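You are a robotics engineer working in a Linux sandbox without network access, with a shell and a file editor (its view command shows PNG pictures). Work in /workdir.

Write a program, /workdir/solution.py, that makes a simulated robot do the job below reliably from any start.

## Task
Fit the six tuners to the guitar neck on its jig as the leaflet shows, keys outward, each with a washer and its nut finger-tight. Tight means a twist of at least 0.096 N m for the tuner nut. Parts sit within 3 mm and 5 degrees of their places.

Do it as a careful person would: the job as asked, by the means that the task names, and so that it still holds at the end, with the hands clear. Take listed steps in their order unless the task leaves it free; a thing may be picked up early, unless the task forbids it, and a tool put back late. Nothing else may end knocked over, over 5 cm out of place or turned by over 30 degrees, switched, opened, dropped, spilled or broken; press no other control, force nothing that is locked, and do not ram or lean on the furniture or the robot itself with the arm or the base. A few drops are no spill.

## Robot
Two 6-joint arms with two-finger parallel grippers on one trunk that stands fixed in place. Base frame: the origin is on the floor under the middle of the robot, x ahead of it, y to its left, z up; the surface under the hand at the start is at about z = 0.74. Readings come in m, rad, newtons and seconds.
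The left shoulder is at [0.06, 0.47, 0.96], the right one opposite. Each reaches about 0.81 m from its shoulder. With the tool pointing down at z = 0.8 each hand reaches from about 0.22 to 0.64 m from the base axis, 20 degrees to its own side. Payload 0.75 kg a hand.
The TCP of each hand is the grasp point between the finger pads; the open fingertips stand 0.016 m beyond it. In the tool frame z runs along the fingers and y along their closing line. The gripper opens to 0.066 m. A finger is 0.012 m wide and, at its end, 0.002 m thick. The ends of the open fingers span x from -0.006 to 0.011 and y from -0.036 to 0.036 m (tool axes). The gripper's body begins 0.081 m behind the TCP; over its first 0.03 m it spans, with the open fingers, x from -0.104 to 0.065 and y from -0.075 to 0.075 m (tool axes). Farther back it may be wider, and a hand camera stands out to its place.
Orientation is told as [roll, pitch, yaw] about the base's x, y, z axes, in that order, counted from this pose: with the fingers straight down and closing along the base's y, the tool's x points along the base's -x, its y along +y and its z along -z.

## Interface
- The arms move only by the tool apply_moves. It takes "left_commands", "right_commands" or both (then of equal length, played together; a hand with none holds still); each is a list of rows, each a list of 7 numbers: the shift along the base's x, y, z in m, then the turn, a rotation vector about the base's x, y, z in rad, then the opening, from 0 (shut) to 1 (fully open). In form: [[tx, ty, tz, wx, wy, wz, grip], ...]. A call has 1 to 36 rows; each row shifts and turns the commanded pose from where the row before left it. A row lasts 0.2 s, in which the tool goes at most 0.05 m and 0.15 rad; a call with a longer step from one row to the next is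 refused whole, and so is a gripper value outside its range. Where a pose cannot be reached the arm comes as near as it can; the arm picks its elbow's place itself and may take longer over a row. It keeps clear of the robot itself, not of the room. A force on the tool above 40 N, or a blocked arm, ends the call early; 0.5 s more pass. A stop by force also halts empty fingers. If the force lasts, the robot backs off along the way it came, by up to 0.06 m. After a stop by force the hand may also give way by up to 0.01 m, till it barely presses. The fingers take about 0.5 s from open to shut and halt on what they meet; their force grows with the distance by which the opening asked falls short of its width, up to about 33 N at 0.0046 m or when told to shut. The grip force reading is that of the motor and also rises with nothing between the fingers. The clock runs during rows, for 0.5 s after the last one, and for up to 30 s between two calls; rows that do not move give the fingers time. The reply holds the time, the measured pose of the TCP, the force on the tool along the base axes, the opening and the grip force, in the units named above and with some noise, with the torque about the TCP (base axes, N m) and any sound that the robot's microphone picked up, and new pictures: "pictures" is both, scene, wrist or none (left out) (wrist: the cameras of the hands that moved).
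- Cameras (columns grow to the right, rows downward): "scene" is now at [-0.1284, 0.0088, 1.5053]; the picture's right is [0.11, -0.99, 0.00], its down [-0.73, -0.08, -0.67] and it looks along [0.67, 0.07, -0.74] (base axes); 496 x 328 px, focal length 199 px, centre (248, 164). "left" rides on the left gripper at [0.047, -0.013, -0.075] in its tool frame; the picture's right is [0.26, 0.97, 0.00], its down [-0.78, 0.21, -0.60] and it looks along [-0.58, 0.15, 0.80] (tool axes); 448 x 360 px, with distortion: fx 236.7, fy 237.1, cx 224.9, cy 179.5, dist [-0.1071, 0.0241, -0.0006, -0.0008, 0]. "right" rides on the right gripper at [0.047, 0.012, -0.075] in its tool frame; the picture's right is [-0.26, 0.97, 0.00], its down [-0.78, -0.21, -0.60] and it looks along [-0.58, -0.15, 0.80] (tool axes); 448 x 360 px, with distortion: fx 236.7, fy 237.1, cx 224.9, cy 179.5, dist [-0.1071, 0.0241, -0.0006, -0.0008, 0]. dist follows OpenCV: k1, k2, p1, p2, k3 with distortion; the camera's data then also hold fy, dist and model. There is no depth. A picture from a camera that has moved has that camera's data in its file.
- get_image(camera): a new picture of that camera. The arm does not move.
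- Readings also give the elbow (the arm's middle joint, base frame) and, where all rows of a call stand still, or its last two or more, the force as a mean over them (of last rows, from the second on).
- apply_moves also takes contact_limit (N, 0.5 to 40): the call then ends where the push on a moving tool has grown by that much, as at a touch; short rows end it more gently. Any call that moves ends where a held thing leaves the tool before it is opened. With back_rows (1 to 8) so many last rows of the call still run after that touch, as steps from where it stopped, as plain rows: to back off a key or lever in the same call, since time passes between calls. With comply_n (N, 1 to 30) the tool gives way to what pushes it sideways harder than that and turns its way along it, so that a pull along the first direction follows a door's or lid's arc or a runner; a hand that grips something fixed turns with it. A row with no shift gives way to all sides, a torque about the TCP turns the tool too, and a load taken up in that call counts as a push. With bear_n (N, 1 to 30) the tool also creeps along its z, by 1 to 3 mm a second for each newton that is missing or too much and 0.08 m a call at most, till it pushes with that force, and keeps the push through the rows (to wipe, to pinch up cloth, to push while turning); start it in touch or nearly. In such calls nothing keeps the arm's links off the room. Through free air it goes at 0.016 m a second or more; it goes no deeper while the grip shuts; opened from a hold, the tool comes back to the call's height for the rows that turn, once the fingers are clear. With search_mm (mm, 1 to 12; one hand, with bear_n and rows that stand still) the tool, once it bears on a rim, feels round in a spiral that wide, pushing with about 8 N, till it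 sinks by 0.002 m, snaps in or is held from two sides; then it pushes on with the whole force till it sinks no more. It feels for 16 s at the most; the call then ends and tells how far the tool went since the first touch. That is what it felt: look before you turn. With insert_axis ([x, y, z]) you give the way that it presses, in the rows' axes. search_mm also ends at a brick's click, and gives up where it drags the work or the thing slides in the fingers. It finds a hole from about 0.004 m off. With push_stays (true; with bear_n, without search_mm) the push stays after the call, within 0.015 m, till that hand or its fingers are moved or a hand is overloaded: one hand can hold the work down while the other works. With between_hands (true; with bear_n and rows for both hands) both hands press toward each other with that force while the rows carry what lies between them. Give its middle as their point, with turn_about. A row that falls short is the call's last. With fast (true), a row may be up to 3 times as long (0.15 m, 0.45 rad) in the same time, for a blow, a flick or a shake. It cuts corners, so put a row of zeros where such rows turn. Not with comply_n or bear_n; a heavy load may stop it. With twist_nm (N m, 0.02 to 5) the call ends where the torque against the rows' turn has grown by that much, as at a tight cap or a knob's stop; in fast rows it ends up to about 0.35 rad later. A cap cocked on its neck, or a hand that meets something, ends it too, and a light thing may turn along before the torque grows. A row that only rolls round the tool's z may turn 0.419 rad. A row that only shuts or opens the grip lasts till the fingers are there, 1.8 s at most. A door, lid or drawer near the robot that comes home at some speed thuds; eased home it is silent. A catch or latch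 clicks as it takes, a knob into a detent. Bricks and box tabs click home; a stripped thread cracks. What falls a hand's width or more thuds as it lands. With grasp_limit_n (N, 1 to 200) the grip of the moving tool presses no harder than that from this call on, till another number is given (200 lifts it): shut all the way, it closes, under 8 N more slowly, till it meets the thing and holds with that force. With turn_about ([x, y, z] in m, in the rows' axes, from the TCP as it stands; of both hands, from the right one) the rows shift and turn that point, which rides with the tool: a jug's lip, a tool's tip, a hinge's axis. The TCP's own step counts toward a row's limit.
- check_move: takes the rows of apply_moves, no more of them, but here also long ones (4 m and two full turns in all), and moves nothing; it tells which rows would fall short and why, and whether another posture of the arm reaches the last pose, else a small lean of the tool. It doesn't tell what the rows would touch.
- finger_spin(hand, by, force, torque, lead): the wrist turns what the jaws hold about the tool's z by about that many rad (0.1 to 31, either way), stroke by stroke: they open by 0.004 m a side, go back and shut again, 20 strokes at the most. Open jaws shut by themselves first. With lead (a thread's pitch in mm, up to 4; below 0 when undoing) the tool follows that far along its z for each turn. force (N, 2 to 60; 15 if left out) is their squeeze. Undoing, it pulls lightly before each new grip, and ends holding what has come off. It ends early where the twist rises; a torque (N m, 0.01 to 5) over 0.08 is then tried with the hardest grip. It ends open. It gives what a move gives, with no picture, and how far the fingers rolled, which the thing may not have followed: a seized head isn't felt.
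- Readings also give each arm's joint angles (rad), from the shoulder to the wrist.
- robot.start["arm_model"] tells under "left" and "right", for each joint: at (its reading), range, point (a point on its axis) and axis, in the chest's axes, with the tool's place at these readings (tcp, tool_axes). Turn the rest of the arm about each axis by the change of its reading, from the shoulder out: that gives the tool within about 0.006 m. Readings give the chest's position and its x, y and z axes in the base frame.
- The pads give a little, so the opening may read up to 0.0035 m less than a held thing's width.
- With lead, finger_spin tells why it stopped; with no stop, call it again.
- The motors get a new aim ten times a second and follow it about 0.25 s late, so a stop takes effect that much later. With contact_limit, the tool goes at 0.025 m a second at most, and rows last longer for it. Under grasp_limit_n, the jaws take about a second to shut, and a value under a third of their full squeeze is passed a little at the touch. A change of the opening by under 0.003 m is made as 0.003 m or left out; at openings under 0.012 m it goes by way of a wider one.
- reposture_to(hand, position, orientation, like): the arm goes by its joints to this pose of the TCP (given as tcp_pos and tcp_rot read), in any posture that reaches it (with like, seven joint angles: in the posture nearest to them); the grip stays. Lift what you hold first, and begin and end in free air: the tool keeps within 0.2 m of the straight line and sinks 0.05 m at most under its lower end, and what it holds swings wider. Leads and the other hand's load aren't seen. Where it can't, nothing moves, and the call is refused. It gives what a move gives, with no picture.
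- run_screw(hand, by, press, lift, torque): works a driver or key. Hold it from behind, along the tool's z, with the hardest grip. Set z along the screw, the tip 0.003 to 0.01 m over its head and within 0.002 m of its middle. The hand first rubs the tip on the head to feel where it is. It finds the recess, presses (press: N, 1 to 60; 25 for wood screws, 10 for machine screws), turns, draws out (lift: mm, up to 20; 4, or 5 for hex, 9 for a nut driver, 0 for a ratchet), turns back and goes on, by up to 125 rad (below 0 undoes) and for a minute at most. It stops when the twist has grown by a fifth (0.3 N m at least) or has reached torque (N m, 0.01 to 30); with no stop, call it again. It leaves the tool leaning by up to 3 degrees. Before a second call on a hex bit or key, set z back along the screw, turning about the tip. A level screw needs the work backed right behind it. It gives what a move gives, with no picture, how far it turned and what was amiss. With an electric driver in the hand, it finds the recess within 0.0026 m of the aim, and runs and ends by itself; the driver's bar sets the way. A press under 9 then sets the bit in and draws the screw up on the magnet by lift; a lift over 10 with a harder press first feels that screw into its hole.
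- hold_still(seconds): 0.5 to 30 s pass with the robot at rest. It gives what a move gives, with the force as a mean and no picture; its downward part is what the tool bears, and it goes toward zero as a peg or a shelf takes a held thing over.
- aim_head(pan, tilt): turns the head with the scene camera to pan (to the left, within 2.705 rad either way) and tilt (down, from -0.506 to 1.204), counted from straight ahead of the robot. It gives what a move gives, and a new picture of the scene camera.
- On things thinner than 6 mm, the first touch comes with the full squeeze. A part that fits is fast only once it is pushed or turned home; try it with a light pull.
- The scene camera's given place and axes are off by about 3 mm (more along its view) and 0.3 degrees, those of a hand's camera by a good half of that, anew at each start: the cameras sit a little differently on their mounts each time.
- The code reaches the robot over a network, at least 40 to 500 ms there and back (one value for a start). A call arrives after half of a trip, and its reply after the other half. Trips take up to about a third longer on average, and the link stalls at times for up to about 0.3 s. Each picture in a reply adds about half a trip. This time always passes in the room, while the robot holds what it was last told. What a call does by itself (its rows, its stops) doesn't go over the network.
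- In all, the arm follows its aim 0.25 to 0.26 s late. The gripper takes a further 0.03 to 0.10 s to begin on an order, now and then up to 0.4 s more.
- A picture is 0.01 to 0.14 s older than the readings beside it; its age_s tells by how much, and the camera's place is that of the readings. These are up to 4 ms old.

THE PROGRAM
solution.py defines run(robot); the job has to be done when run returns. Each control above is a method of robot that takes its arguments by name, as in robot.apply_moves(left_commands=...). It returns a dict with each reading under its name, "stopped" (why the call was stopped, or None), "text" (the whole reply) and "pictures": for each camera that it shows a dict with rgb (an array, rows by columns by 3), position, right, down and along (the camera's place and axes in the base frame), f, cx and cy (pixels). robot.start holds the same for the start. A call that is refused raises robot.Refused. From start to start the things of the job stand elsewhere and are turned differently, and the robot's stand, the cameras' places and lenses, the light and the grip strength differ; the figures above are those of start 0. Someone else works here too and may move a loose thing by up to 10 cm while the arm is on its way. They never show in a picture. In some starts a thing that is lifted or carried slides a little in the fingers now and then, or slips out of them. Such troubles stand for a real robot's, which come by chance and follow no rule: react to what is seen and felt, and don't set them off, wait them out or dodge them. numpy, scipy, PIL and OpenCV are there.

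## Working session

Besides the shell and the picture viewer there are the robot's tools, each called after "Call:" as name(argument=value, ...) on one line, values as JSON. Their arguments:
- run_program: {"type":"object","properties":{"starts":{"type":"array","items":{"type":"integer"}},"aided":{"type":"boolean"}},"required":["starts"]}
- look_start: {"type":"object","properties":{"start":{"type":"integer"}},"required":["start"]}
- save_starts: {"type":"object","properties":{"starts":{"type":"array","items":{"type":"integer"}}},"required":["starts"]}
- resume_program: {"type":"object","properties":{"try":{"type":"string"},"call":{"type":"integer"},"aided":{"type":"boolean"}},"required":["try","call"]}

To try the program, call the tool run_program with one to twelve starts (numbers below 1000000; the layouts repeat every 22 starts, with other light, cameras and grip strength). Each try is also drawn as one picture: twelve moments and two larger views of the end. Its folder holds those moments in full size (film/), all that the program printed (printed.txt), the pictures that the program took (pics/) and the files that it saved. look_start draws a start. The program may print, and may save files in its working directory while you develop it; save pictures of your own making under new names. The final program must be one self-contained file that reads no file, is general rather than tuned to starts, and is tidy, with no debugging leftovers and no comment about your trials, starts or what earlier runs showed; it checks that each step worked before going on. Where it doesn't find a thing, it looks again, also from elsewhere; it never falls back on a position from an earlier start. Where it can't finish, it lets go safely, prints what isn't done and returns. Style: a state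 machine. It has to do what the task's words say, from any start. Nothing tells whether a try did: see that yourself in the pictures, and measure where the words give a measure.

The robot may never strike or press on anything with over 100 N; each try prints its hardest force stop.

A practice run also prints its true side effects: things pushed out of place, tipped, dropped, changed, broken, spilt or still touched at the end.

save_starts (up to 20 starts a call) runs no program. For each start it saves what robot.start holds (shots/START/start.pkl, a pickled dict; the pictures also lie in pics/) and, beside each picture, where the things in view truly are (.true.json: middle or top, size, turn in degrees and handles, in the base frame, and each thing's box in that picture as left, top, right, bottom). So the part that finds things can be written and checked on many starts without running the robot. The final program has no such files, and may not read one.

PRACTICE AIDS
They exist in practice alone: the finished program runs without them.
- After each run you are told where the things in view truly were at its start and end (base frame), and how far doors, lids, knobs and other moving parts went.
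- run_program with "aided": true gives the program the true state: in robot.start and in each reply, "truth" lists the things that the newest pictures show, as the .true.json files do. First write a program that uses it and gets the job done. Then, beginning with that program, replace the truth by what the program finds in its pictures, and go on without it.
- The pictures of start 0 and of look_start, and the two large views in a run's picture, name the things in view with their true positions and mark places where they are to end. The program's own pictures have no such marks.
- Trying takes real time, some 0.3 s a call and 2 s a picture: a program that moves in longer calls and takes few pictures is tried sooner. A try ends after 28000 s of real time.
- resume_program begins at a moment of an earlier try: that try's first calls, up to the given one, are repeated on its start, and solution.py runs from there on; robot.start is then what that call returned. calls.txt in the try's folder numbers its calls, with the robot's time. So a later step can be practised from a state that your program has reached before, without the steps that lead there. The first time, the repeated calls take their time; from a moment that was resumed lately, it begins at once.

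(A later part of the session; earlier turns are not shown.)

```bash
cd /workdir/dev; cat src/45_neck.py src/50_board.py src/60_room.py src/70_job.py
```

```text
# ---------------------------------------------------------------- the neck
# Its frame stands on the headstock's face, amid the six holes, with the heel along +y.

HEAD_THICKNESS, HOLE_RADIUS, FRETBOARD_TOP = 0.015, 0.00522, 0.012
NECK_BALANCE, NECK_SEAT = 0.243, 0.022
HEAD = np.array([[-0.012, -0.086], [0.041, -0.072], [0.039, 0.06], [0.024, 0.077], [-0.024, 0.077], [-0.039, 0.06],
                 [-0.041, -0.066]])
HEAD_POINTS = lattice(steps(-0.041, 0.041, 0.004), steps(-0.082, 0.09, 0.004), [0])
NECK_POINTS = np.vstack([HEAD_POINTS, lattice(steps(-0.027, 0.027, 0.006), steps(0.094, 0.548, 0.006), [FRETBOARD_TOP + 0.002])])
HEAD_PATTERN = Pattern(3 * MM, (rectangle(-0.056, 0.056, -0.1, 0.14), -1), (rectangle(-0.024, 0.024, 0.07, 0.1), 1), (HEAD, 1))
HOLES_PATTERN = Pattern(MM, *[(disc(seat, radius), value) for radius, value in ((0.009, 1), (0.005, -1)) for seat in SEATS])


def head_outline(view, T):
    points, tangents, normals = polygon(HEAD, 0, 0.003)
    rim = ~facing(view, T, points, normals) & (points[:, 1] < 0.07)
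    return [Edges(view.red, *joined([circle(seat, HOLE_RADIUS, 20) for seat in SEATS]), 25),
            Edges(view.rgb, points[rim], tangents[rim], normals[rim], 20)]


def spot_neck(scene, guess):
    return HEAD_PATTERN.search(scene, scene.red - scene.blue, guess, np.array([0.2, 0.3]), range(-30, 31, 5))


def locate_neck(view, guess, reach=0.06, turn=24):
    rough, _ = HOLES_PATTERN.search(view, view.red, guess, reach, np.arange(-turn, turn + 1, 3))
    return Fit(view, head_outline, rough, spread(5, 5, 3, 4), (8, 6, 4, 2.5, 1.5, 1.5))


# ---------------------------------------------------------------- the peg board, washers and nuts
# A washer's or nut's frame stands in the middle of its top face; a nut has flats towards +x and -x.

BOARD, BOARD_TOP, PEG_TOP = rectangle(-0.0725, 0.0725, -0.055, 0.055), TABLE + 0.012, 0.008
WASHER_RADIUS, WASHER_THICKNESS = 0.009, 0.0016
NUT_WIDTH, NUT_THICKNESS, BORE_RADIUS, THREAD_PITCH = 0.014, 0.0063, 0.005, 0.001
HEXAGON = circle((0, 0, 0), NUT_WIDTH / np.sqrt(3), 6)[0][:, :2] @ rot_z(np.pi / 2)[:2, :2].T
WASHER_PEGS = lattice([-0.051, -0.017], [-0.034, 0, 0.034], [PEG_TOP + WASHER_THICKNESS])
NUT_PEGS = lattice([0.017, 0.051], [-0.034, 0, 0.034], [PEG_TOP + NUT_THICKNESS])
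BOARD_POINTS = lattice(steps(-0.0725, 0.0725, 0.005), steps(-0.055, 0.055, 0.005), [0])
BOARD_PATTERN = Pattern(3 * MM, (grown(BOARD, 0.015), -1), (BOARD, 1),
                        *[(disc(peg, 0.011), 0) for peg in (*WASHER_PEGS, *NUT_PEGS)])


def board_outline(view, T):
    points, tangents, normals = polygon(BOARD, 0, 0.005, 0.06)
    wall = facing(view, T, points, normals)
    return [Edges(view.blue, points[k], tangents[k], -normals[k], 20, weight) for k, weight in ((~wall, 1.0), (wall, 0.2))]


def spot_board(scene, guess):
    return BOARD_PATTERN.search(scene, scene.blue, guess, 0.3, range(-90, 90, 6))


def locate_board(view, guess, reach=0.11):
    rough, _ = BOARD_PATTERN.search(view, view.blue, guess, reach, np.arange(-36, 37, 3))
    return Fit(view, board_outline, rough, spread(4, 1.5, 0.3, 3), (8, 6, 4, 2.5, 1.5))


def brass_end_ahead(view, board):
    """The full board's pose, turned so that +x points to the nuts."""
    rings = np.vstack([circle(peg, 0.0061, 12)[0] for peg in NUT_PEGS])
    return max([board, board @ flat((0, 0, 0), np.pi)],
               key=lambda T: np.nansum(sample(view.green - view.blue, view.project(place(T, rings)))))


def washer_outline(view, T):
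    parts = []
    for radius, outward in ((WASHER_RADIUS, 1), (HOLE_RADIUS, -1)):
        points, tangents, normals = circle((0, 0, 0), radius, int(radius * 4400))
        wall = facing(view, T, points, outward * normals)
        parts.append((points - UP * WASHER_THICKNESS * wall[:, None], tangents, outward * normals))
    return [Edges(view.rgb.max(2), *joined(parts), 12)]


def nut_outline(view, T):
    top, bottom = polygon(HEXAGON, 0, 0.0012), polygon(HEXAGON, -NUT_THICKNESS, 0.0012)
    wall = facing(view, T, top[0], top[2])
    return [Edges(view.rgb, *joined([top, [column[wall] for column in bottom], circle((0, 0, 0), BORE_RADIUS, 24)]), 14)]


class Ring:
    """A kind of part that goes from a peg of the board over a post."""

    def __init__(self, name, pegs, outline, width, thickness, reach_down, azimuths, pinch, shut):
        self.name, self.pegs, self.outline, self.width, self.thickness = name, pegs, outline, width, thickness
        self.pinch, self.shut, self.opening = pinch, shut, width + 0.012
        self.body = cylinder(WASHER_RADIUS, -thickness, 0)
        self.leans, azimuths = lattice(RING_LEANS, azimuths, [0]).T[:2]
        self.grips = np.array([tips_at(-UP * reach_down, a * DEG, lean * DEG) for lean, a in zip(self.leans, azimuths)])

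    def locate(self, view, guess, reach):
        return best_fit(view, self.outline, around(guess, reach), spread(2, 0.5, 1.5, 5))


RING_LEANS = [0, 12, 22, 30, -12, -22, -30, -36, -41, -45, -48, -51]
HEAD_FACE = NECK_SEAT + POCKET_DEPTH
WASHER_TOP = HEAD_FACE + WASHER_THICKNESS
LOOSE_NUT_TOP, TIGHT_NUT_TOP = 0.0402, WASHER_TOP + NUT_THICKNESS
WASHER = Ring("washer", WASHER_PEGS, washer_outline, 2 * WASHER_RADIUS, WASHER_THICKNESS, 0.004, range(0, 360, 10), 0.0153, 0.0145)
NUT = Ring("nut", NUT_PEGS, nut_outline, NUT_WIDTH, NUT_THICKNESS, 0.005, range(30, 360, 60), 0.0126, 0)


# ---------------------------------------------------------------- what stands where

STAND_POINTS = np.vstack([lattice([STAND_FRONT + 0.008], steps(-0.7, 0.7, 0.008), steps(0.77, STAND_TOP + 0.008, 0.012)),
                          lattice([0.08, 0.11, 0.14], steps(-0.7, 0.7, 0.02), [STAND_TOP + 0.008])])
LEAFLET_POINTS = np.array([[LEAFLET_SLOPE * z - 0.008, y, z] for y in steps(-LEAFLET_SIZE[0] - 0.008, LEAFLET_SIZE[0] + 0.008, 0.012)
                           for z in steps(0, LEAFLET_SIZE[1] + 0.008, 0.012)])


class Room:
    """The last seen poses of the things on the table."""

    def __init__(self):
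        self.plate = self.leaflet = self.neck = self.board = None
        self.loose_tuners = []
        self.used_spots = []
        self.neck_on = False
        self.seated, self.washers, self.nuts, self.tight = [], [], [], []
        self.full_pegs = {kind.name: list(range(6)) for kind in (WASHER, NUT)}

    def seat(self, index):
        """The pose of a tuner in its pocket, key outward."""
        return self.plate @ flat(SEATS[index] - UP * POCKET_DEPTH, 0 if SEATS[index, 0] > 0 else np.pi)

    def obstacles(self, apart_from=None):
        """Points on everything that the gripper must not touch, leaving out the part at the given pose and what lies under it."""
        things = [(np.eye(4), STAND_POINTS), (self.plate, JIG_POINTS), (self.leaflet, LEAFLET_POINTS),
                  (self.neck, NECK_POINTS), (self.board, BOARD_POINTS)]
        parts = [(T, TUNER_POINTS) for T in self.loose_tuners + [self.seat(k) for k in self.seated]]
        parts += [(self.seat(k), cylinder(WASHER_RADIUS, WASHER_TOP, TIGHT_NUT_TOP)) for k in self.tight]
        if self.board is not None:
            parts += [(self.board @ flat([*peg[:2], 0]), cylinder(WASHER_RADIUS, PEG_TOP, PEG_TOP + NUT_THICKNESS))
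                      for peg in (*WASHER_PEGS, *NUT_PEGS)]
        things += [(T, points) for T, points in parts if apart_from is None or apart(T, apart_from) > 0.008]
        points = np.vstack([place(T, points) for T, points in things if T is not None])
        if self.neck_on and apart_from is not None and apart(apart_from, self.plate) < 0.06:
            points = points[points[:, 2] > self.neck[2, 3] + MM]
        return points


def apart(A, B):
    return norm(A[:2, 3] - B[:2, 3])


# ---------------------------------------------------------------- the job

SURVEY_SPOTS = [(0.3, -0.32), (0.5, -0.4), (0.65, -0.2), (0.28, -0.12), (0.61, -0.03), (0.42, 0.05), (0.58, 0.15), (0.68, -0.38),
                (0.68, -0.08), (0.24, -0.42), (0.22, -0.22), (0.22, -0.03), (0.42, -0.25), (0.42, -0.1), (0.55, -0.12),
                (0.42, -0.52), (0.6, -0.52), (0.42, 0.22), (0.55, 0.05), (0.3, 0.12)]

TUNER_LEANS, TUNER_AZIMUTHS = lattice([0, 12, 22, 30, 38, 45, -12, -24, -36, -44, -51], range(0, 360, 10), [0]).T[:2]
TUNER_GRIPS = np.array([tool_at(UP * (0.025 if lean > -40 else 0.029), attitude(azimuth * DEG, lean * DEG),
                                PINCH + UP * (0 if lean > -40 else 0.003)) for lean, azimuth in zip(TUNER_LEANS, TUNER_AZIMUTHS)])
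CARRYING_COST = 0.6 * (TUNER_LEANS / 45) ** 2
SEATING_COST = (CARRYING_COST + np.where(TUNER_LEANS < -24, np.inf, 1.2 * (TUNER_LEANS / 45) ** 2)
                + np.interp(np.abs(wrap(TUNER_AZIMUTHS, 360)), [0, 40, 70, 100, 135, 160], [4, 2.5, 0.6, 0, 0, 0.4]))
REGRIP_COST = 2.0
TIP_IN, DRAG_FORCE, DRAG_WEIGHT, SWAY_FORCE = 5 * DEG, 1.3, 1.3, 0.8
WIGGLE = True


NECK_GRIPS = [tool_at([0, NECK_BALANCE, 0.003 + 0.024 * np.sin(tilt * DEG) * 0.4], rot_y(tilt * DEG) @ attitude(yaw * DEG, lean * DEG), [0, 0, 0.006])
              for tilt in (0, 8, 15, 22) for lean, yaw in ((0, -90), (0, 90), (-15, -90), (-30, -90))]
NECK_OPENING = 0.06

RING_GRIP = 10
STROKE_OPENING, STROKE_GRIP, SNUG_TWIST, TIGHT_TWIST = 0.03, 23, 0.1, 0.16
LOWEST_TIPS = WASHER_TOP + 0.0019
FLAT = 60 * DEG


class Job:
    """A state machine: each state is a method that does one step, checks it and returns the next state."""

    def __init__(self, robot):
        self.robot = robot
        self.left, self.right = self.hands = [Hand(robot, name) for name in ("left", "right")]
        self.room = Room()
        self.hand = self.held = None
        self.setbacks, self.failed_grips = 0, []

    def next_step(self):
        room = self.room
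        if len(room.seated) < 6:
            return self.choose_tuner
        if not room.neck_on:
            return self.find_neck
        if len(room.tight) < len(room.nuts):
            return self.plan_strokes
        if len(room.tight) < 6:
            return self.choose_ring
        return self.finish

    def finish(self):
        for hand in self.hands:
            self.park(hand)

    # ------------------------------------------------------------ looking

    def park(self, hand):
        spot = frame(attitude(0, 0), hand.shoulder + [0.24, 0.05 * np.sign(hand.shoulder[1]), 0])
        if norm(hand.pose[:3, 3] - spot[:3, 3]) > 0.03:
            hand.travel(spot, 0.87)

    def take(self, hand):
        """Have the table to this hand alone."""
        self.park(self.left if hand is self.right else self.right)
        return hand

    def overview(self, pan=0.0):
        for hand in self.hands:
            self.park(hand)
        return View(self.robot.aim_head(pan=pan, tilt=0.9)["pictures"]["scene"])

    def viewpoints(self, hand, target, distance, aside=0):
        """Free poses from which the hand's camera has the target in the middle or aside by some degrees, each with a cost."""
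        ray = rot_y(aside * DEG) @ hand.mount[:3, 2]
        poses = np.array([tool_at(target, attitude(yaw * DEG, lean * DEG), hand.mount[:3, 3] + ray * distance)
                          for yaw in range(0, 360, 12) for lean in (37, 25, 12, 0, -12, -24)])
        obstacles = self.room.obstacles()
        poses = poses[hand.margin(poses) > 0.1]
        poses = [T for T in poses if OPEN_HAND.clearance(T, obstacles) > 0.012]
        return [(np.arccos(-T[2, :3] @ ray) + 0.08 * abs(hand.joints_for(T)[5] - hand.joints[5]) + 0.01 * aside
                 + 0.3 * (hand is self.left), hand, T) for T in poses]

    def look_at(self, target, distance, hands=None, alone=True, asides=(0,)):
        """A hand picture of the target, from as nearly above as an arm can get."""
        for further in (1, 1.3, 1.7):
            choices = [choice for hand in hands or self.hands for aside in asides
                       for choice in self.viewpoints(hand, target, distance * further, aside)]
            if choices:
                _, hand, T = min(choices, key=lambda choice: choice[0])
                if alone:
                    self.take(hand)
                hand.grip = 1.0
                hand.travel(T)
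                return hand.look()
        raise Trouble("no camera gets a view of the place")

    def relocate(self, guess, locate, distance, in_scene, hands=None):
        """A view and a fit of a thing, which may have been moved since it was last seen."""
        for _ in range(4):
            view = self.look_at(guess[:3, 3], distance, hands)
            fit = locate(view, guess)
            trace("relocate", round(fit.share, 2), (fit.pose[:3, 3] - guess[:3, 3]) * 1e3, wrap(yaw_of(fit.pose) - yaw_of(guess)) / DEG)
            if fit.share > 0.5 and apart(fit.pose, guess) < 0.035:
                return view, fit.pose
            guess = level(fit.pose, guess[2, 3]) if fit.share > 0.5 else in_scene(self.overview(), guess)[0]
        raise Trouble("the neck or the peg board is no longer to be found")

    def sight_board(self):
        view, pose = self.relocate(self.room.board, locate_board, 0.2, spot_board)
        self.room.board = level(pose, BOARD_TOP)
        return view

    def sight_loose_neck(self):
        view, pose = self.relocate(self.room.neck, locate_neck, 0.2, spot_neck, [self.right])
        self.room.neck = level(pose, TABLE + HEAD_THICKNESS)
        return view

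    # ------------------------------------------------------------ getting ready

    def find_things(self):
        room = self.room
        for pan in (0.0, 0.2, -0.2):
            scene = self.overview(pan)
            room.plate, plate = PLATE_PATTERN.search(scene, is_red(scene) * 100.0, flat([0.48, 0, PLATE_TOP]),
                                                     np.array([0.2, 0.3]), (-5, 0, 5))
            room.leaflet, leaflet = find_leaflet(scene, room.plate)
            scene.hide(place(room.plate, JIG_POINTS))
            room.neck, neck = spot_neck(scene, flat([0.33, 0, TABLE + HEAD_THICKNESS]))
            room.board, board = spot_board(scene, flat([0.5, -0.2, BOARD_TOP]))
            trace("scores", plate, leaflet, neck, board)
            if min(plate, leaflet, neck, board) > 0.3:
                for hand in self.hands:
                    hand.leaflet = room.leaflet
                return self.calibrate_arms
        raise Trouble("the jig, the neck or the peg board was not found")

    def calibrate_arms(self):
        sightings = {}
        for hand in self.hands:
            self.take(hand)
            poses = []
            for distance in (0.187, 0.24, 0.3):
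                if len(poses) < 20:
                    poses += [T for _, _, T in self.viewpoints(hand, self.room.plate[:3, 3], distance) if T[2, 3] > 0.81]
            chosen = [max(poses, key=lambda T: hand.joints_for(T)[5])]
            while len(chosen) < 6:
                chosen.append(max(poses, key=lambda T: min(angle_between(T, S) + 3 * norm(T[:3, 2] - S[:3, 2]) for S in chosen)))
            views, sightings[hand] = [], []
            for T in sorted(chosen, key=lambda T: hand.joints_for(T)[5]):
                hand.travel(T)
                views.append(hand.look())
                fit = locate_plate(views[-1], self.room.plate)
                if fit.share > 0.5:
                    sightings[hand].append((hand.joints, inverse(views[-1].pose) @ fit.pose))
            hand.mount, share = fit_mount(hand, views)
            trace(hand.name, len(sightings[hand]), "fingers", share)
        self.room.plate, misfit = calibrate(sightings, self.room.plate)
        trace("plate", self.room.plate[:3, 3] * 1e3, yaw_of(self.room.plate) / DEG, misfit)
        return self.survey

    def note_tuners(self, view):
        """Add the loose tuners that the picture shows to the list, or put their poses right."""
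        room = self.room
        for fit in find_tuners(view):
            T = level(fit.pose, TABLE)
            if min(apart(T, room.seat(k)) for k in range(6)) > 0.03:
                room.loose_tuners = [S for S in room.loose_tuners if apart(S, T) > 0.018] + [T]

    def survey(self):
        room = self.room
        view = self.sight_board()
        room.board = brass_end_ahead(view, room.board)
        self.note_tuners(view)
        self.note_tuners(self.sight_loose_neck())
        trace("board", room.board[:3, 3] * 1e3, yaw_of(room.board) / DEG, "neck", room.neck[:3, 3] * 1e3, yaw_of(room.neck) / DEG)
        return self.search_tuners

    def search_tuners(self):
        room = self.room
        for spot in SURVEY_SPOTS:
            if len(room.loose_tuners) + len(room.seated) >= 6:
                break
            self.note_tuners(self.look_at(np.array([*spot, TABLE]), 0.22))
        trace([(*(T[:2, 3] * 1e3).round(), round(yaw_of(T) / DEG)) for T in room.loose_tuners])
        if not room.loose_tuners:
            raise Trouble("no more tuners were found")
        return self.choose_tuner
```

```bash
cd /workdir/dev; cat src/71_tuners.py src/72_neck.py
```

```text
    # ------------------------------------------------------------ tuners into the pockets

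    def efforts(self, part, grips, opening=None):
        """For each hand and grip, how awkward it is at the part's pose; with an opening, also whether it is free."""
        poses = part @ grips
        margins = np.array([np.minimum(hand.margin(poses), hand.margin(raised(poses, 0.06))) for hand in self.hands])
        costs = np.where(margins > 0.01, 0.15 / (0.05 + np.abs(margins)), np.inf)
        if opening:
            shape, obstacles = Shape(opening), self.room.obstacles(apart_from=part)
            obstacles = obstacles[norm(obstacles - part[:3, 3], 1) < 0.26]
            for k in np.flatnonzero(np.isfinite(costs).any(0)):
                gap = shape.clearance(poses[k], obstacles)
                costs[:, k] += np.interp(gap, [0.002, 0.006], [1, 0]) if gap > 0.002 else np.inf
        return costs

    def free_spots(self, tuner):
        """Poses on the bare table, amid the things that are known to stand on it, where this tuner could be set down."""
        room = self.room
        known = np.array([T[:2, 3] for T in (room.plate, room.neck, room.board, *room.loose_tuners)] + room.used_spots)
        faces = ConvexHull(known).equations
        obstacles = room.obstacles(apart_from=tuner)[::3, :2]
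        spots = [*lattice(steps(0.24, 0.72, 0.03), steps(-0.5, 0.2, 0.03), [0])[:, :2], tuner[:2, 3]]
        spots = [p for p in spots if (faces[:, :2] @ p + faces[:, 2]).max() < 0.01 and norm(obstacles - p, 1).min() > 0.05]
        return [flat([*p, TABLE], yaw) for p in spots for yaw in np.arange(0, 360, 30) * DEG + p.sum() * 50]

    def farthest_seat(self, done):
        return max(set(range(6)) - set(done), key=lambda k: norm(self.room.seat(k)[:3, 3] - self.right.shoulder))

    def choose_tuner(self):
        """Choose a tuner and a grip that puts it into the next pocket, or else sets it down where such a grip will do."""
        room = self.room
        if not room.loose_tuners:
            return self.search_tuners
        self.seat = self.farthest_seat(room.seated)
        seating = self.efforts(room.seat(self.seat), TUNER_GRIPS, 0.024) + SEATING_COST
        for seat, hand, grip in self.failed_grips:
            if seat == self.seat:
                seating[self.hands.index(hand)] += [0.5 * (angle_between(G, grip) < 25 * DEG) for G in TUNER_GRIPS]
        picks = [self.efforts(T, TUNER_GRIPS, 0.032) + CARRYING_COST for T in room.loose_tuners]
        plans = [(pick + seating, 0, T, None) for pick, T in zip(picks, room.loose_tuners)]
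        if min(plan[0].min() for plan in plans) > seating.min() + REGRIP_COST:
            for pick, T in zip(picks, room.loose_tuners):
                def by_way_of(spot, opening=None):
                    there = self.efforts(spot, TUNER_GRIPS, opening)
                    onward = min((there + CARRYING_COST + seating).min(), 20 + 30 * norm(spot[:3, 3] - self.right.shoulder))
                    return pick + there, REGRIP_COST + onward + 2 * apart(spot, T), T, spot

                rough = sorted(map(by_way_of, self.free_spots(T)), key=lambda plan: plan[0].min() + plan[1])
                plans += [by_way_of(plan[3], 0.032) for plan in rough[:24:3]]
        costs, onward, self.tuner, self.spot = min(plans, key=lambda plan: plan[0].min() + plan[1])
        if not np.isfinite(costs.min()):
            raise Trouble("no tuner can be reached")
        hand, grip = np.unravel_index(costs.argmin(), costs.shape)
        self.hand, self.grip = self.hands[hand], TUNER_GRIPS[grip]
        trace("plan", self.hand.name, self.tuner[:2, 3] * 1e3, "lean", TUNER_LEANS[grip], "az", TUNER_AZIMUTHS[grip], "cost", round(costs.min(), 2),
              "seat", self.seat, "spot", None if self.spot is None else (self.spot[:2, 3] * 1e3, round(onward, 1)))
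        return self.pick_tuner

    def forget(self, tuner):
        self.room.used_spots.append(tuner[:2, 3])
        self.room.loose_tuners = [T for T in self.room.loose_tuners if apart(T, tuner) > 0.018]

    def pick_tuner(self):
        room, hand, planned = self.room, self.hand, self.tuner
        view = self.look_at(place(planned, [0.012, 0, 0.01]), 0.17, [hand], asides=(0, 22))
        self.forget(planned)
        self.note_tuners(view)
        tuner = min(room.loose_tuners, key=lambda T: apart(T, planned), default=None)
        if tuner is None or apart(tuner, planned) > 0.012 or angle_between(tuner, planned) > 10 * DEG:
            trace("tuner not at its place")
            return self.search_tuners
        hand.grip = 0.03 / FULL_OPENING
        hand.travel(raised(tuner @ self.grip, 0.03))
        good_view = (tuner @ self.grip @ hand.mount)[2, 2] < -0.4
        if good_view:
            fit = Fit(hand.look(), whole_tuner_outline, tuner, spread(3, 0.3, 0.1, 5))
            trace("near", fit.count, round(fit.share, 2), (fit.pose[:3, 3] - tuner[:3, 3]) * 1e3)
            if fit.share < 0.45:
                return self.choose_tuner
            tuner = level(fit.pose, TABLE)
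        self.forget(tuner)
        hand.go(tuner @ self.grip, 0.008)
        hand.settle(tuner @ self.grip, PINCH)
        hand.set_opening(0, grasp_limit_n=FULL_GRIP)
        if not 0.0045 < hand.opening < 0.0105:
            trace("bad grip", hand.opening)
            self.let_go(hand, 0.03)
            return self.search_tuners
        if good_view:
            tuner = Fit(hand.look(), whole_tuner_outline, tuner, spread(2, 0.1, 0.5, 2), (4, 2.5, 1.5, 1.5)).pose
        self.hold(tuner, 0.003)
        self.tuner = level(tuner, TABLE)
        return self.seat_tuner if self.spot is None else self.set_tuner_down

    def hold(self, part, least_opening):
        self.held, self.least_opening = inverse(self.hand.pose) @ part, least_opening

    def let_go(self, hand, opening, rise=0.03):
        self.held = None
        hand.set_opening(opening)
        hand.go(raised(hand.pose, rise), 0.01)

    def carry(self, goal, height):
        self.hand.travel(goal, height)
        self.check_grip()

    def check_grip(self):
        if self.hand.opening < self.least_opening:
            raise Lost("a part slipped out of the fingers")

    def set_tuner_down(self):
        hand = self.hand
        goal = self.spot @ inverse(self.held)
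        self.carry(raised(goal, 0.008), CLEAR_LEVEL + 0.02)
        hand.settle(raised(goal, 0.004), self.held[:3, 3], across=3 * MM, height=1.5 * MM, angle=2 * DEG)
        self.lower(goal, -1.0 * MM, 5)
        self.check_grip()
        self.room.loose_tuners.append(level(hand.pose @ self.held, TABLE))
        self.let_go(hand, 0.026)
        return self.choose_tuner

    def lower(self, goal, depth, most, step=1.5 * MM):
        """Take the held part down in small steps until it is at the depth over its goal; gives the height reached."""
        for _ in range(most):
            error = self.hand.error(goal, self.held[:3, 3])
            if -error[2] < depth:
                break
            self.hand.nudge(np.r_[0.7 * error[:2], -step], self.held[:3, 3])
        return -self.hand.error(goal, self.held[:3, 3])[2]

    def seat_tuner(self):
        """Tip the tuner towards the pocket's corner that is nearest to the shoulder, and line it up by a picture of both."""
        room, hand = self.room, self.hand
        rim = raised(room.seat(self.seat), POCKET_DEPTH)
        self.inward = unit((hand.shoulder - rim[:3, 3]) * [1, 1, 0])
        tipped = rim @ frame(rot(np.cross(UP, np.sign(self.inward @ rim[:3, :3])) * TIP_IN))
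        hover = UP * 0.010 - self.inward * 0.013
        self.carry(moved(tipped @ inverse(self.held), hover), CLEAR_LEVEL + 0.02)
        for turn in range(5):
            view = hand.look()
            if turn == 0:
                fit = tuner_in_hand(view, hand.pose @ self.held)
                d = inverse(hand.pose @ self.held) @ fit.pose
                trace("in hand", fit.count, round(fit.share, 2), d[:3, 3] * 1e3, rotvec(d[:3, :3]) / DEG)
                if fit.share > 0.45:
                    self.held = inverse(hand.pose) @ fit.pose
            self.goal = self.see_plate(view) @ inverse(room.plate) @ tipped @ inverse(self.held)
            twist = rotvec(self.goal[:3, :3] @ hand.pose[:3, :3].T)
            if abs(twist[2]) < 0.7 * DEG and norm(twist[:2]) < 1.3 * DEG:
                break
            hand.go(moved(self.goal, hover))
            self.check_grip()
        return self.slide_tuner

    def see_plate(self, view):
        return Fit(view, plate_outline, self.room.plate, spread(1, 1, 0.1, 0.1), (4, 3, 2, 1.5)).pose

    def slide_tuner(self):
        """Dip the low corner into the pocket and draw it gently along the rim until both walls hold it."""
        hand, foot, inward = self.hand, self.held[:3, 3], self.inward
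        side, way = np.cross(UP, inward), inward - UP
        hand.settle(moved(self.goal, UP * 0.009 - inward * 0.013), foot, across=1.5 * MM, height=1.5 * MM, angle=np.pi)
        self.rec = []; self.log('start')
        for _ in range(2):
            hand.nudge(way * 2 * MM + 0.7 * side * (side @ hand.error(self.goal, foot)), foot)
            self.log('pre')
        offsets = []
        for sway, strength in ((0, 0.6), (0, 1), *[(1, 1), (-1, 1)] * 5):
            hand.press((inward * DRAG_FORCE - UP * DRAG_WEIGHT) * strength + side * sway * SWAY_FORCE, foot, way + side * sway)
            self.log('push')
            offsets.append(-hand.error(self.goal, foot))
            if offsets[-1] @ inward > 0.006 or abs(offsets[-1] @ side) > 0.014:
                self.log('end')
                return self.withdraw_tuner
            if len(offsets) > 3 and norm((offsets[-1] - offsets[-2])[:2]) < 1.3 * MM and offsets[-1] @ inward > -0.004:
                break
        self.rim = np.median(offsets[1:4], axis=0)[2]
        return self.right_tuner

    def right_tuner(self):
        """Twist the tuner a little to and fro, so that it sinks, and set it upright under a light push."""
        hand, foot = self.hand, self.held[:3, 3]
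        hand.press(self.inward * DRAG_FORCE * 0.8 - UP * 2, foot, self.inward - UP)
        self.log('press')
        if WIGGLE:
            hand.send([[0, 0, 0, *hand.pose[:3, 2] * k * DEG, hand.grip] for k in (1.2, 1.2, 0, -1.6, -1.6, -1.6, 0, 1.2, 1.2)])
            self.log('wiggle')
        push = hand.give(foot) @ (self.inward * 0.6 - UP * 2.5)
        upright = flat(place(hand.pose, foot), yaw_of(self.room.seat(self.seat))) @ inverse(self.held)
        hand.follow([moved(T, push) for T in between(hand.pose, upright, 0.0008)])
        self.log('upright')
        sunk = self.rim + hand.error(self.goal, foot)[2]
        hand.follow([moved(upright, -hand.error(upright, foot))], since=moved(upright, push))
        self.log('end')
        self.check_grip()
        trace("sunk %.1f" % (sunk * 1e3))
        if sunk < 2 * MM:
            return self.withdraw_tuner
        self.release = hand.pose
        self.let_go(hand, 0.024)
        return self.check_tuner

    def withdraw_tuner(self):
        """A tuner that didn't go in has turned in the fingers, so it is set down and gripped afresh."""
        self.hand.go(raised(self.hand.pose, 0.014), 0.005)
        self.failed_grips.append((self.seat, self.hand, self.grip))
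        self.spot = self.tuner
        return self.set_tuner_down

    def check_tuner(self):
        room, hand = self.room, self.hand
        hand.set_opening(0.045)
        view = hand.look()
        seat = self.see_plate(view) @ inverse(room.plate) @ room.seat(self.seat)
        trace("truth", [(t['tilt'], t['foot_top_z']) for t in truths(self.robot, 'tuner') if norm(np.array(t['centre'][:2]) - place(seat, [0.0145, 0, 0])[:2]) < 0.02])
        if sits_flat(view, seat):
            room.seated.append(self.seat)
            return self.next_step
        hand.set_opening(0.028)
        hand.go(self.release, 0.008)
        hand.settle(self.release, PINCH)
        hand.set_opening(0, grasp_limit_n=FULL_GRIP)
        self.hold(raised(seat, 0.002), 0.003)
        return self.withdraw_tuner
    # ------------------------------------------------------------ the neck onto the posts

    def find_neck(self):
        self.sight_loose_neck()
        return self.pick_neck

    def track_neck(self, guess, reach=0.02):
        """The neck's pose as the right hand's camera sees it."""
        view = self.right.look()
        fit = best_fit(view, head_outline, [raised(guess, k * 0.004) for k in range(-6, 3)], spread(2, 3, 1.5, 1))
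        if fit.share < 0.6:
            fit = max(fit, locate_neck(view, guess, reach, 9), key=lambda fit: fit.count)
        trace("  neck", round(fit.share, 2), (fit.pose[:3, 3] - self.room.plate[:3, 3] - UP * NECK_SEAT) * 1e3, rotvec(fit.pose[:3, :3] @ self.room.plate[:3, :3].T) / DEG, "vs guess", (fit.pose[:3, 3] - guess[:3, 3]) * 1e3, "op %.1f" % (self.left.opening * 1e3), self.left.reply["left_ft_force"])
        if fit.share < 0.45:
            raise Trouble("the headstock is out of sight")
        return fit.pose

    def pick_neck(self):
        """The left hand takes the neck where it balances, while the right hand's camera watches the headstock."""
        room = self.room
        self.hand = hand = self.left
        self.goal = raised(room.plate, NECK_SEAT)
        hand.grip = NECK_OPENING / FULL_OPENING
        grips = [G for G in NECK_GRIPS
                 if hand.margin(np.array([raised(T, h) @ G for T in (room.neck, self.goal) for h in (0, 0.05)])).min() > 0.02]
        if not grips:
            raise Trouble("the neck is out of reach")
        hand.travel(raised(room.neck @ grips[0], 0.08))
        self.grip = next((G for G in grips if hand.allows(moved(room.neck @ G, [-0.003, 0, 0]))), grips[-1])
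        trace("neck grip", [k for k, G in enumerate(NECK_GRIPS) if G is self.grip], (room.neck @ self.grip)[:3, 3] * 1e3)
        hand.travel(raised(room.neck @ self.grip, 0.035))
        neck = self.track_neck(room.neck)
        if apart(neck, room.neck) > 0.004 or angle_between(neck, room.neck) > 4 * DEG:
            return self.find_neck
        hand.settle(raised(room.neck @ self.grip, 0.028), across=1.5 * MM, height=3 * MM, angle=1.5 * DEG)
        hand.go(room.neck @ self.grip, 0.008)
        hand.settle(room.neck @ self.grip, across=1.2 * MM, height=1.2 * MM, angle=1.5 * DEG, tries=6)
        hand.set_opening(0, grasp_limit_n=FULL_GRIP)
        if not 0.04 < hand.opening < 0.054:
            self.let_go(hand, NECK_OPENING, 0.06)
            return self.find_neck
        self.hold(self.track_neck(room.neck), 0.03)
        return self.carry_neck

    def follow_neck(self):
        """See anew how the neck lies in the hand; gives its pose."""
        hand = self.left
        self.check_grip()
        neck = self.track_neck(hand.pose @ self.held)
        self.held = inverse(hand.pose) @ neck
        return neck

    def carry_neck(self):
        room, hand = self.room, self.left
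        hand.go(raised(hand.pose, 0.012), 0.004)
        room.neck = self.follow_neck()
        lifted = raised(self.goal, 0.05)
        view = self.look_at(lifted[:3, 3] - UP * 0.02, 0.2, [self.right], alone=False)
        plate = Fit(view, plate_outline, room.plate, spread(1, 1, 0.2, 0.2), (4, 3, 2, 1.5))
        trace("plate", plate.share, (plate.pose[:3, 3] - room.plate[:3, 3]) * 1e3, rotvec(plate.pose[:3, :3]) / DEG)
        self.goal = raised(plate.pose, NECK_SEAT)
        hand.go(level(room.neck, lifted[2, 3]) @ inverse(self.held), 0.01)
        hand.go(raised(self.goal, 0.05) @ inverse(self.held), 0.015)
        return self.align_neck

    def align_neck(self):
        """Bring the holes over the posts, and down to just over the bushes."""
        hand, neck = self.left, self.follow_neck()
        for _ in range(12):
            twist = np.abs(rotvec(neck[:3, :3] @ self.goal[:3, :3].T))
            if (twist < np.array([0.6, 1.2, 0.3]) * DEG).all():
                break
            hand.go(raised(self.goal, 0.041) @ inverse(self.held))
            neck = self.follow_neck()
        for height, across in ((0.037, 0.8), (0.031, 1.0), (0.026, 0.35)):
            hand.settle(raised(self.goal, height) @ inverse(self.held), self.held[:3, 3], across * MM, 1.2 * MM, np.pi, 16)
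            self.follow_neck()
        return self.lower_neck

    def lower_neck(self):
        """Feel the holes onto the bushes and let the neck down."""
        hand, held = self.left, self.held
        for k in range(14):
            miss = self.goal[:3, 3] - (hand.pose @ self.held)[:3, 3]
            lag = hand.error(self.goal @ inverse(held), held[:3, 3])[2] - miss[2]
            trace("lag %.1f" % (lag * 1e3))
            if -miss[2] < 0.019 or lag > 0.007:
                break
            stuck = lag > 0.0015
            dither = 0.7 * MM * stuck * np.array([np.cos(2.4 * k), np.sin(2.4 * k)])
            hand.nudge(np.r_[0.8 * miss[:2] + dither, -(0.6 if stuck else 1.5) * MM], held[:3, 3])
            self.follow_neck()
        if (hand.pose @ self.held)[2, 3] - self.goal[2, 3] > 0.019:
            hand.go(raised(hand.pose, 0.022), 0.005)
            return self.align_neck
        hand.go(raised(hand.pose, (self.goal @ inverse(held))[2, 3] - 0.002 - hand.pose[2, 3]), 0.002)
        self.track_neck(self.goal)
        self.let_go(hand, NECK_OPENING + 0.002, 0.06)
        return self.check_neck

    def check_neck(self):
        room = self.room
        room.neck = self.track_neck(raised(self.goal, 0.016))
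        trace(truths(self.robot, "guitar neck"), [(t['tilt'], t['foot_top_z']) for t in truths(self.robot, 'tuner')])
        if norm(room.neck[:3, 3] - self.goal[:3, 3]) > 2.5 * MM:
            return self.pick_neck
        room.neck, room.neck_on = raised(room.plate, NECK_SEAT), True
        return self.next_step
```

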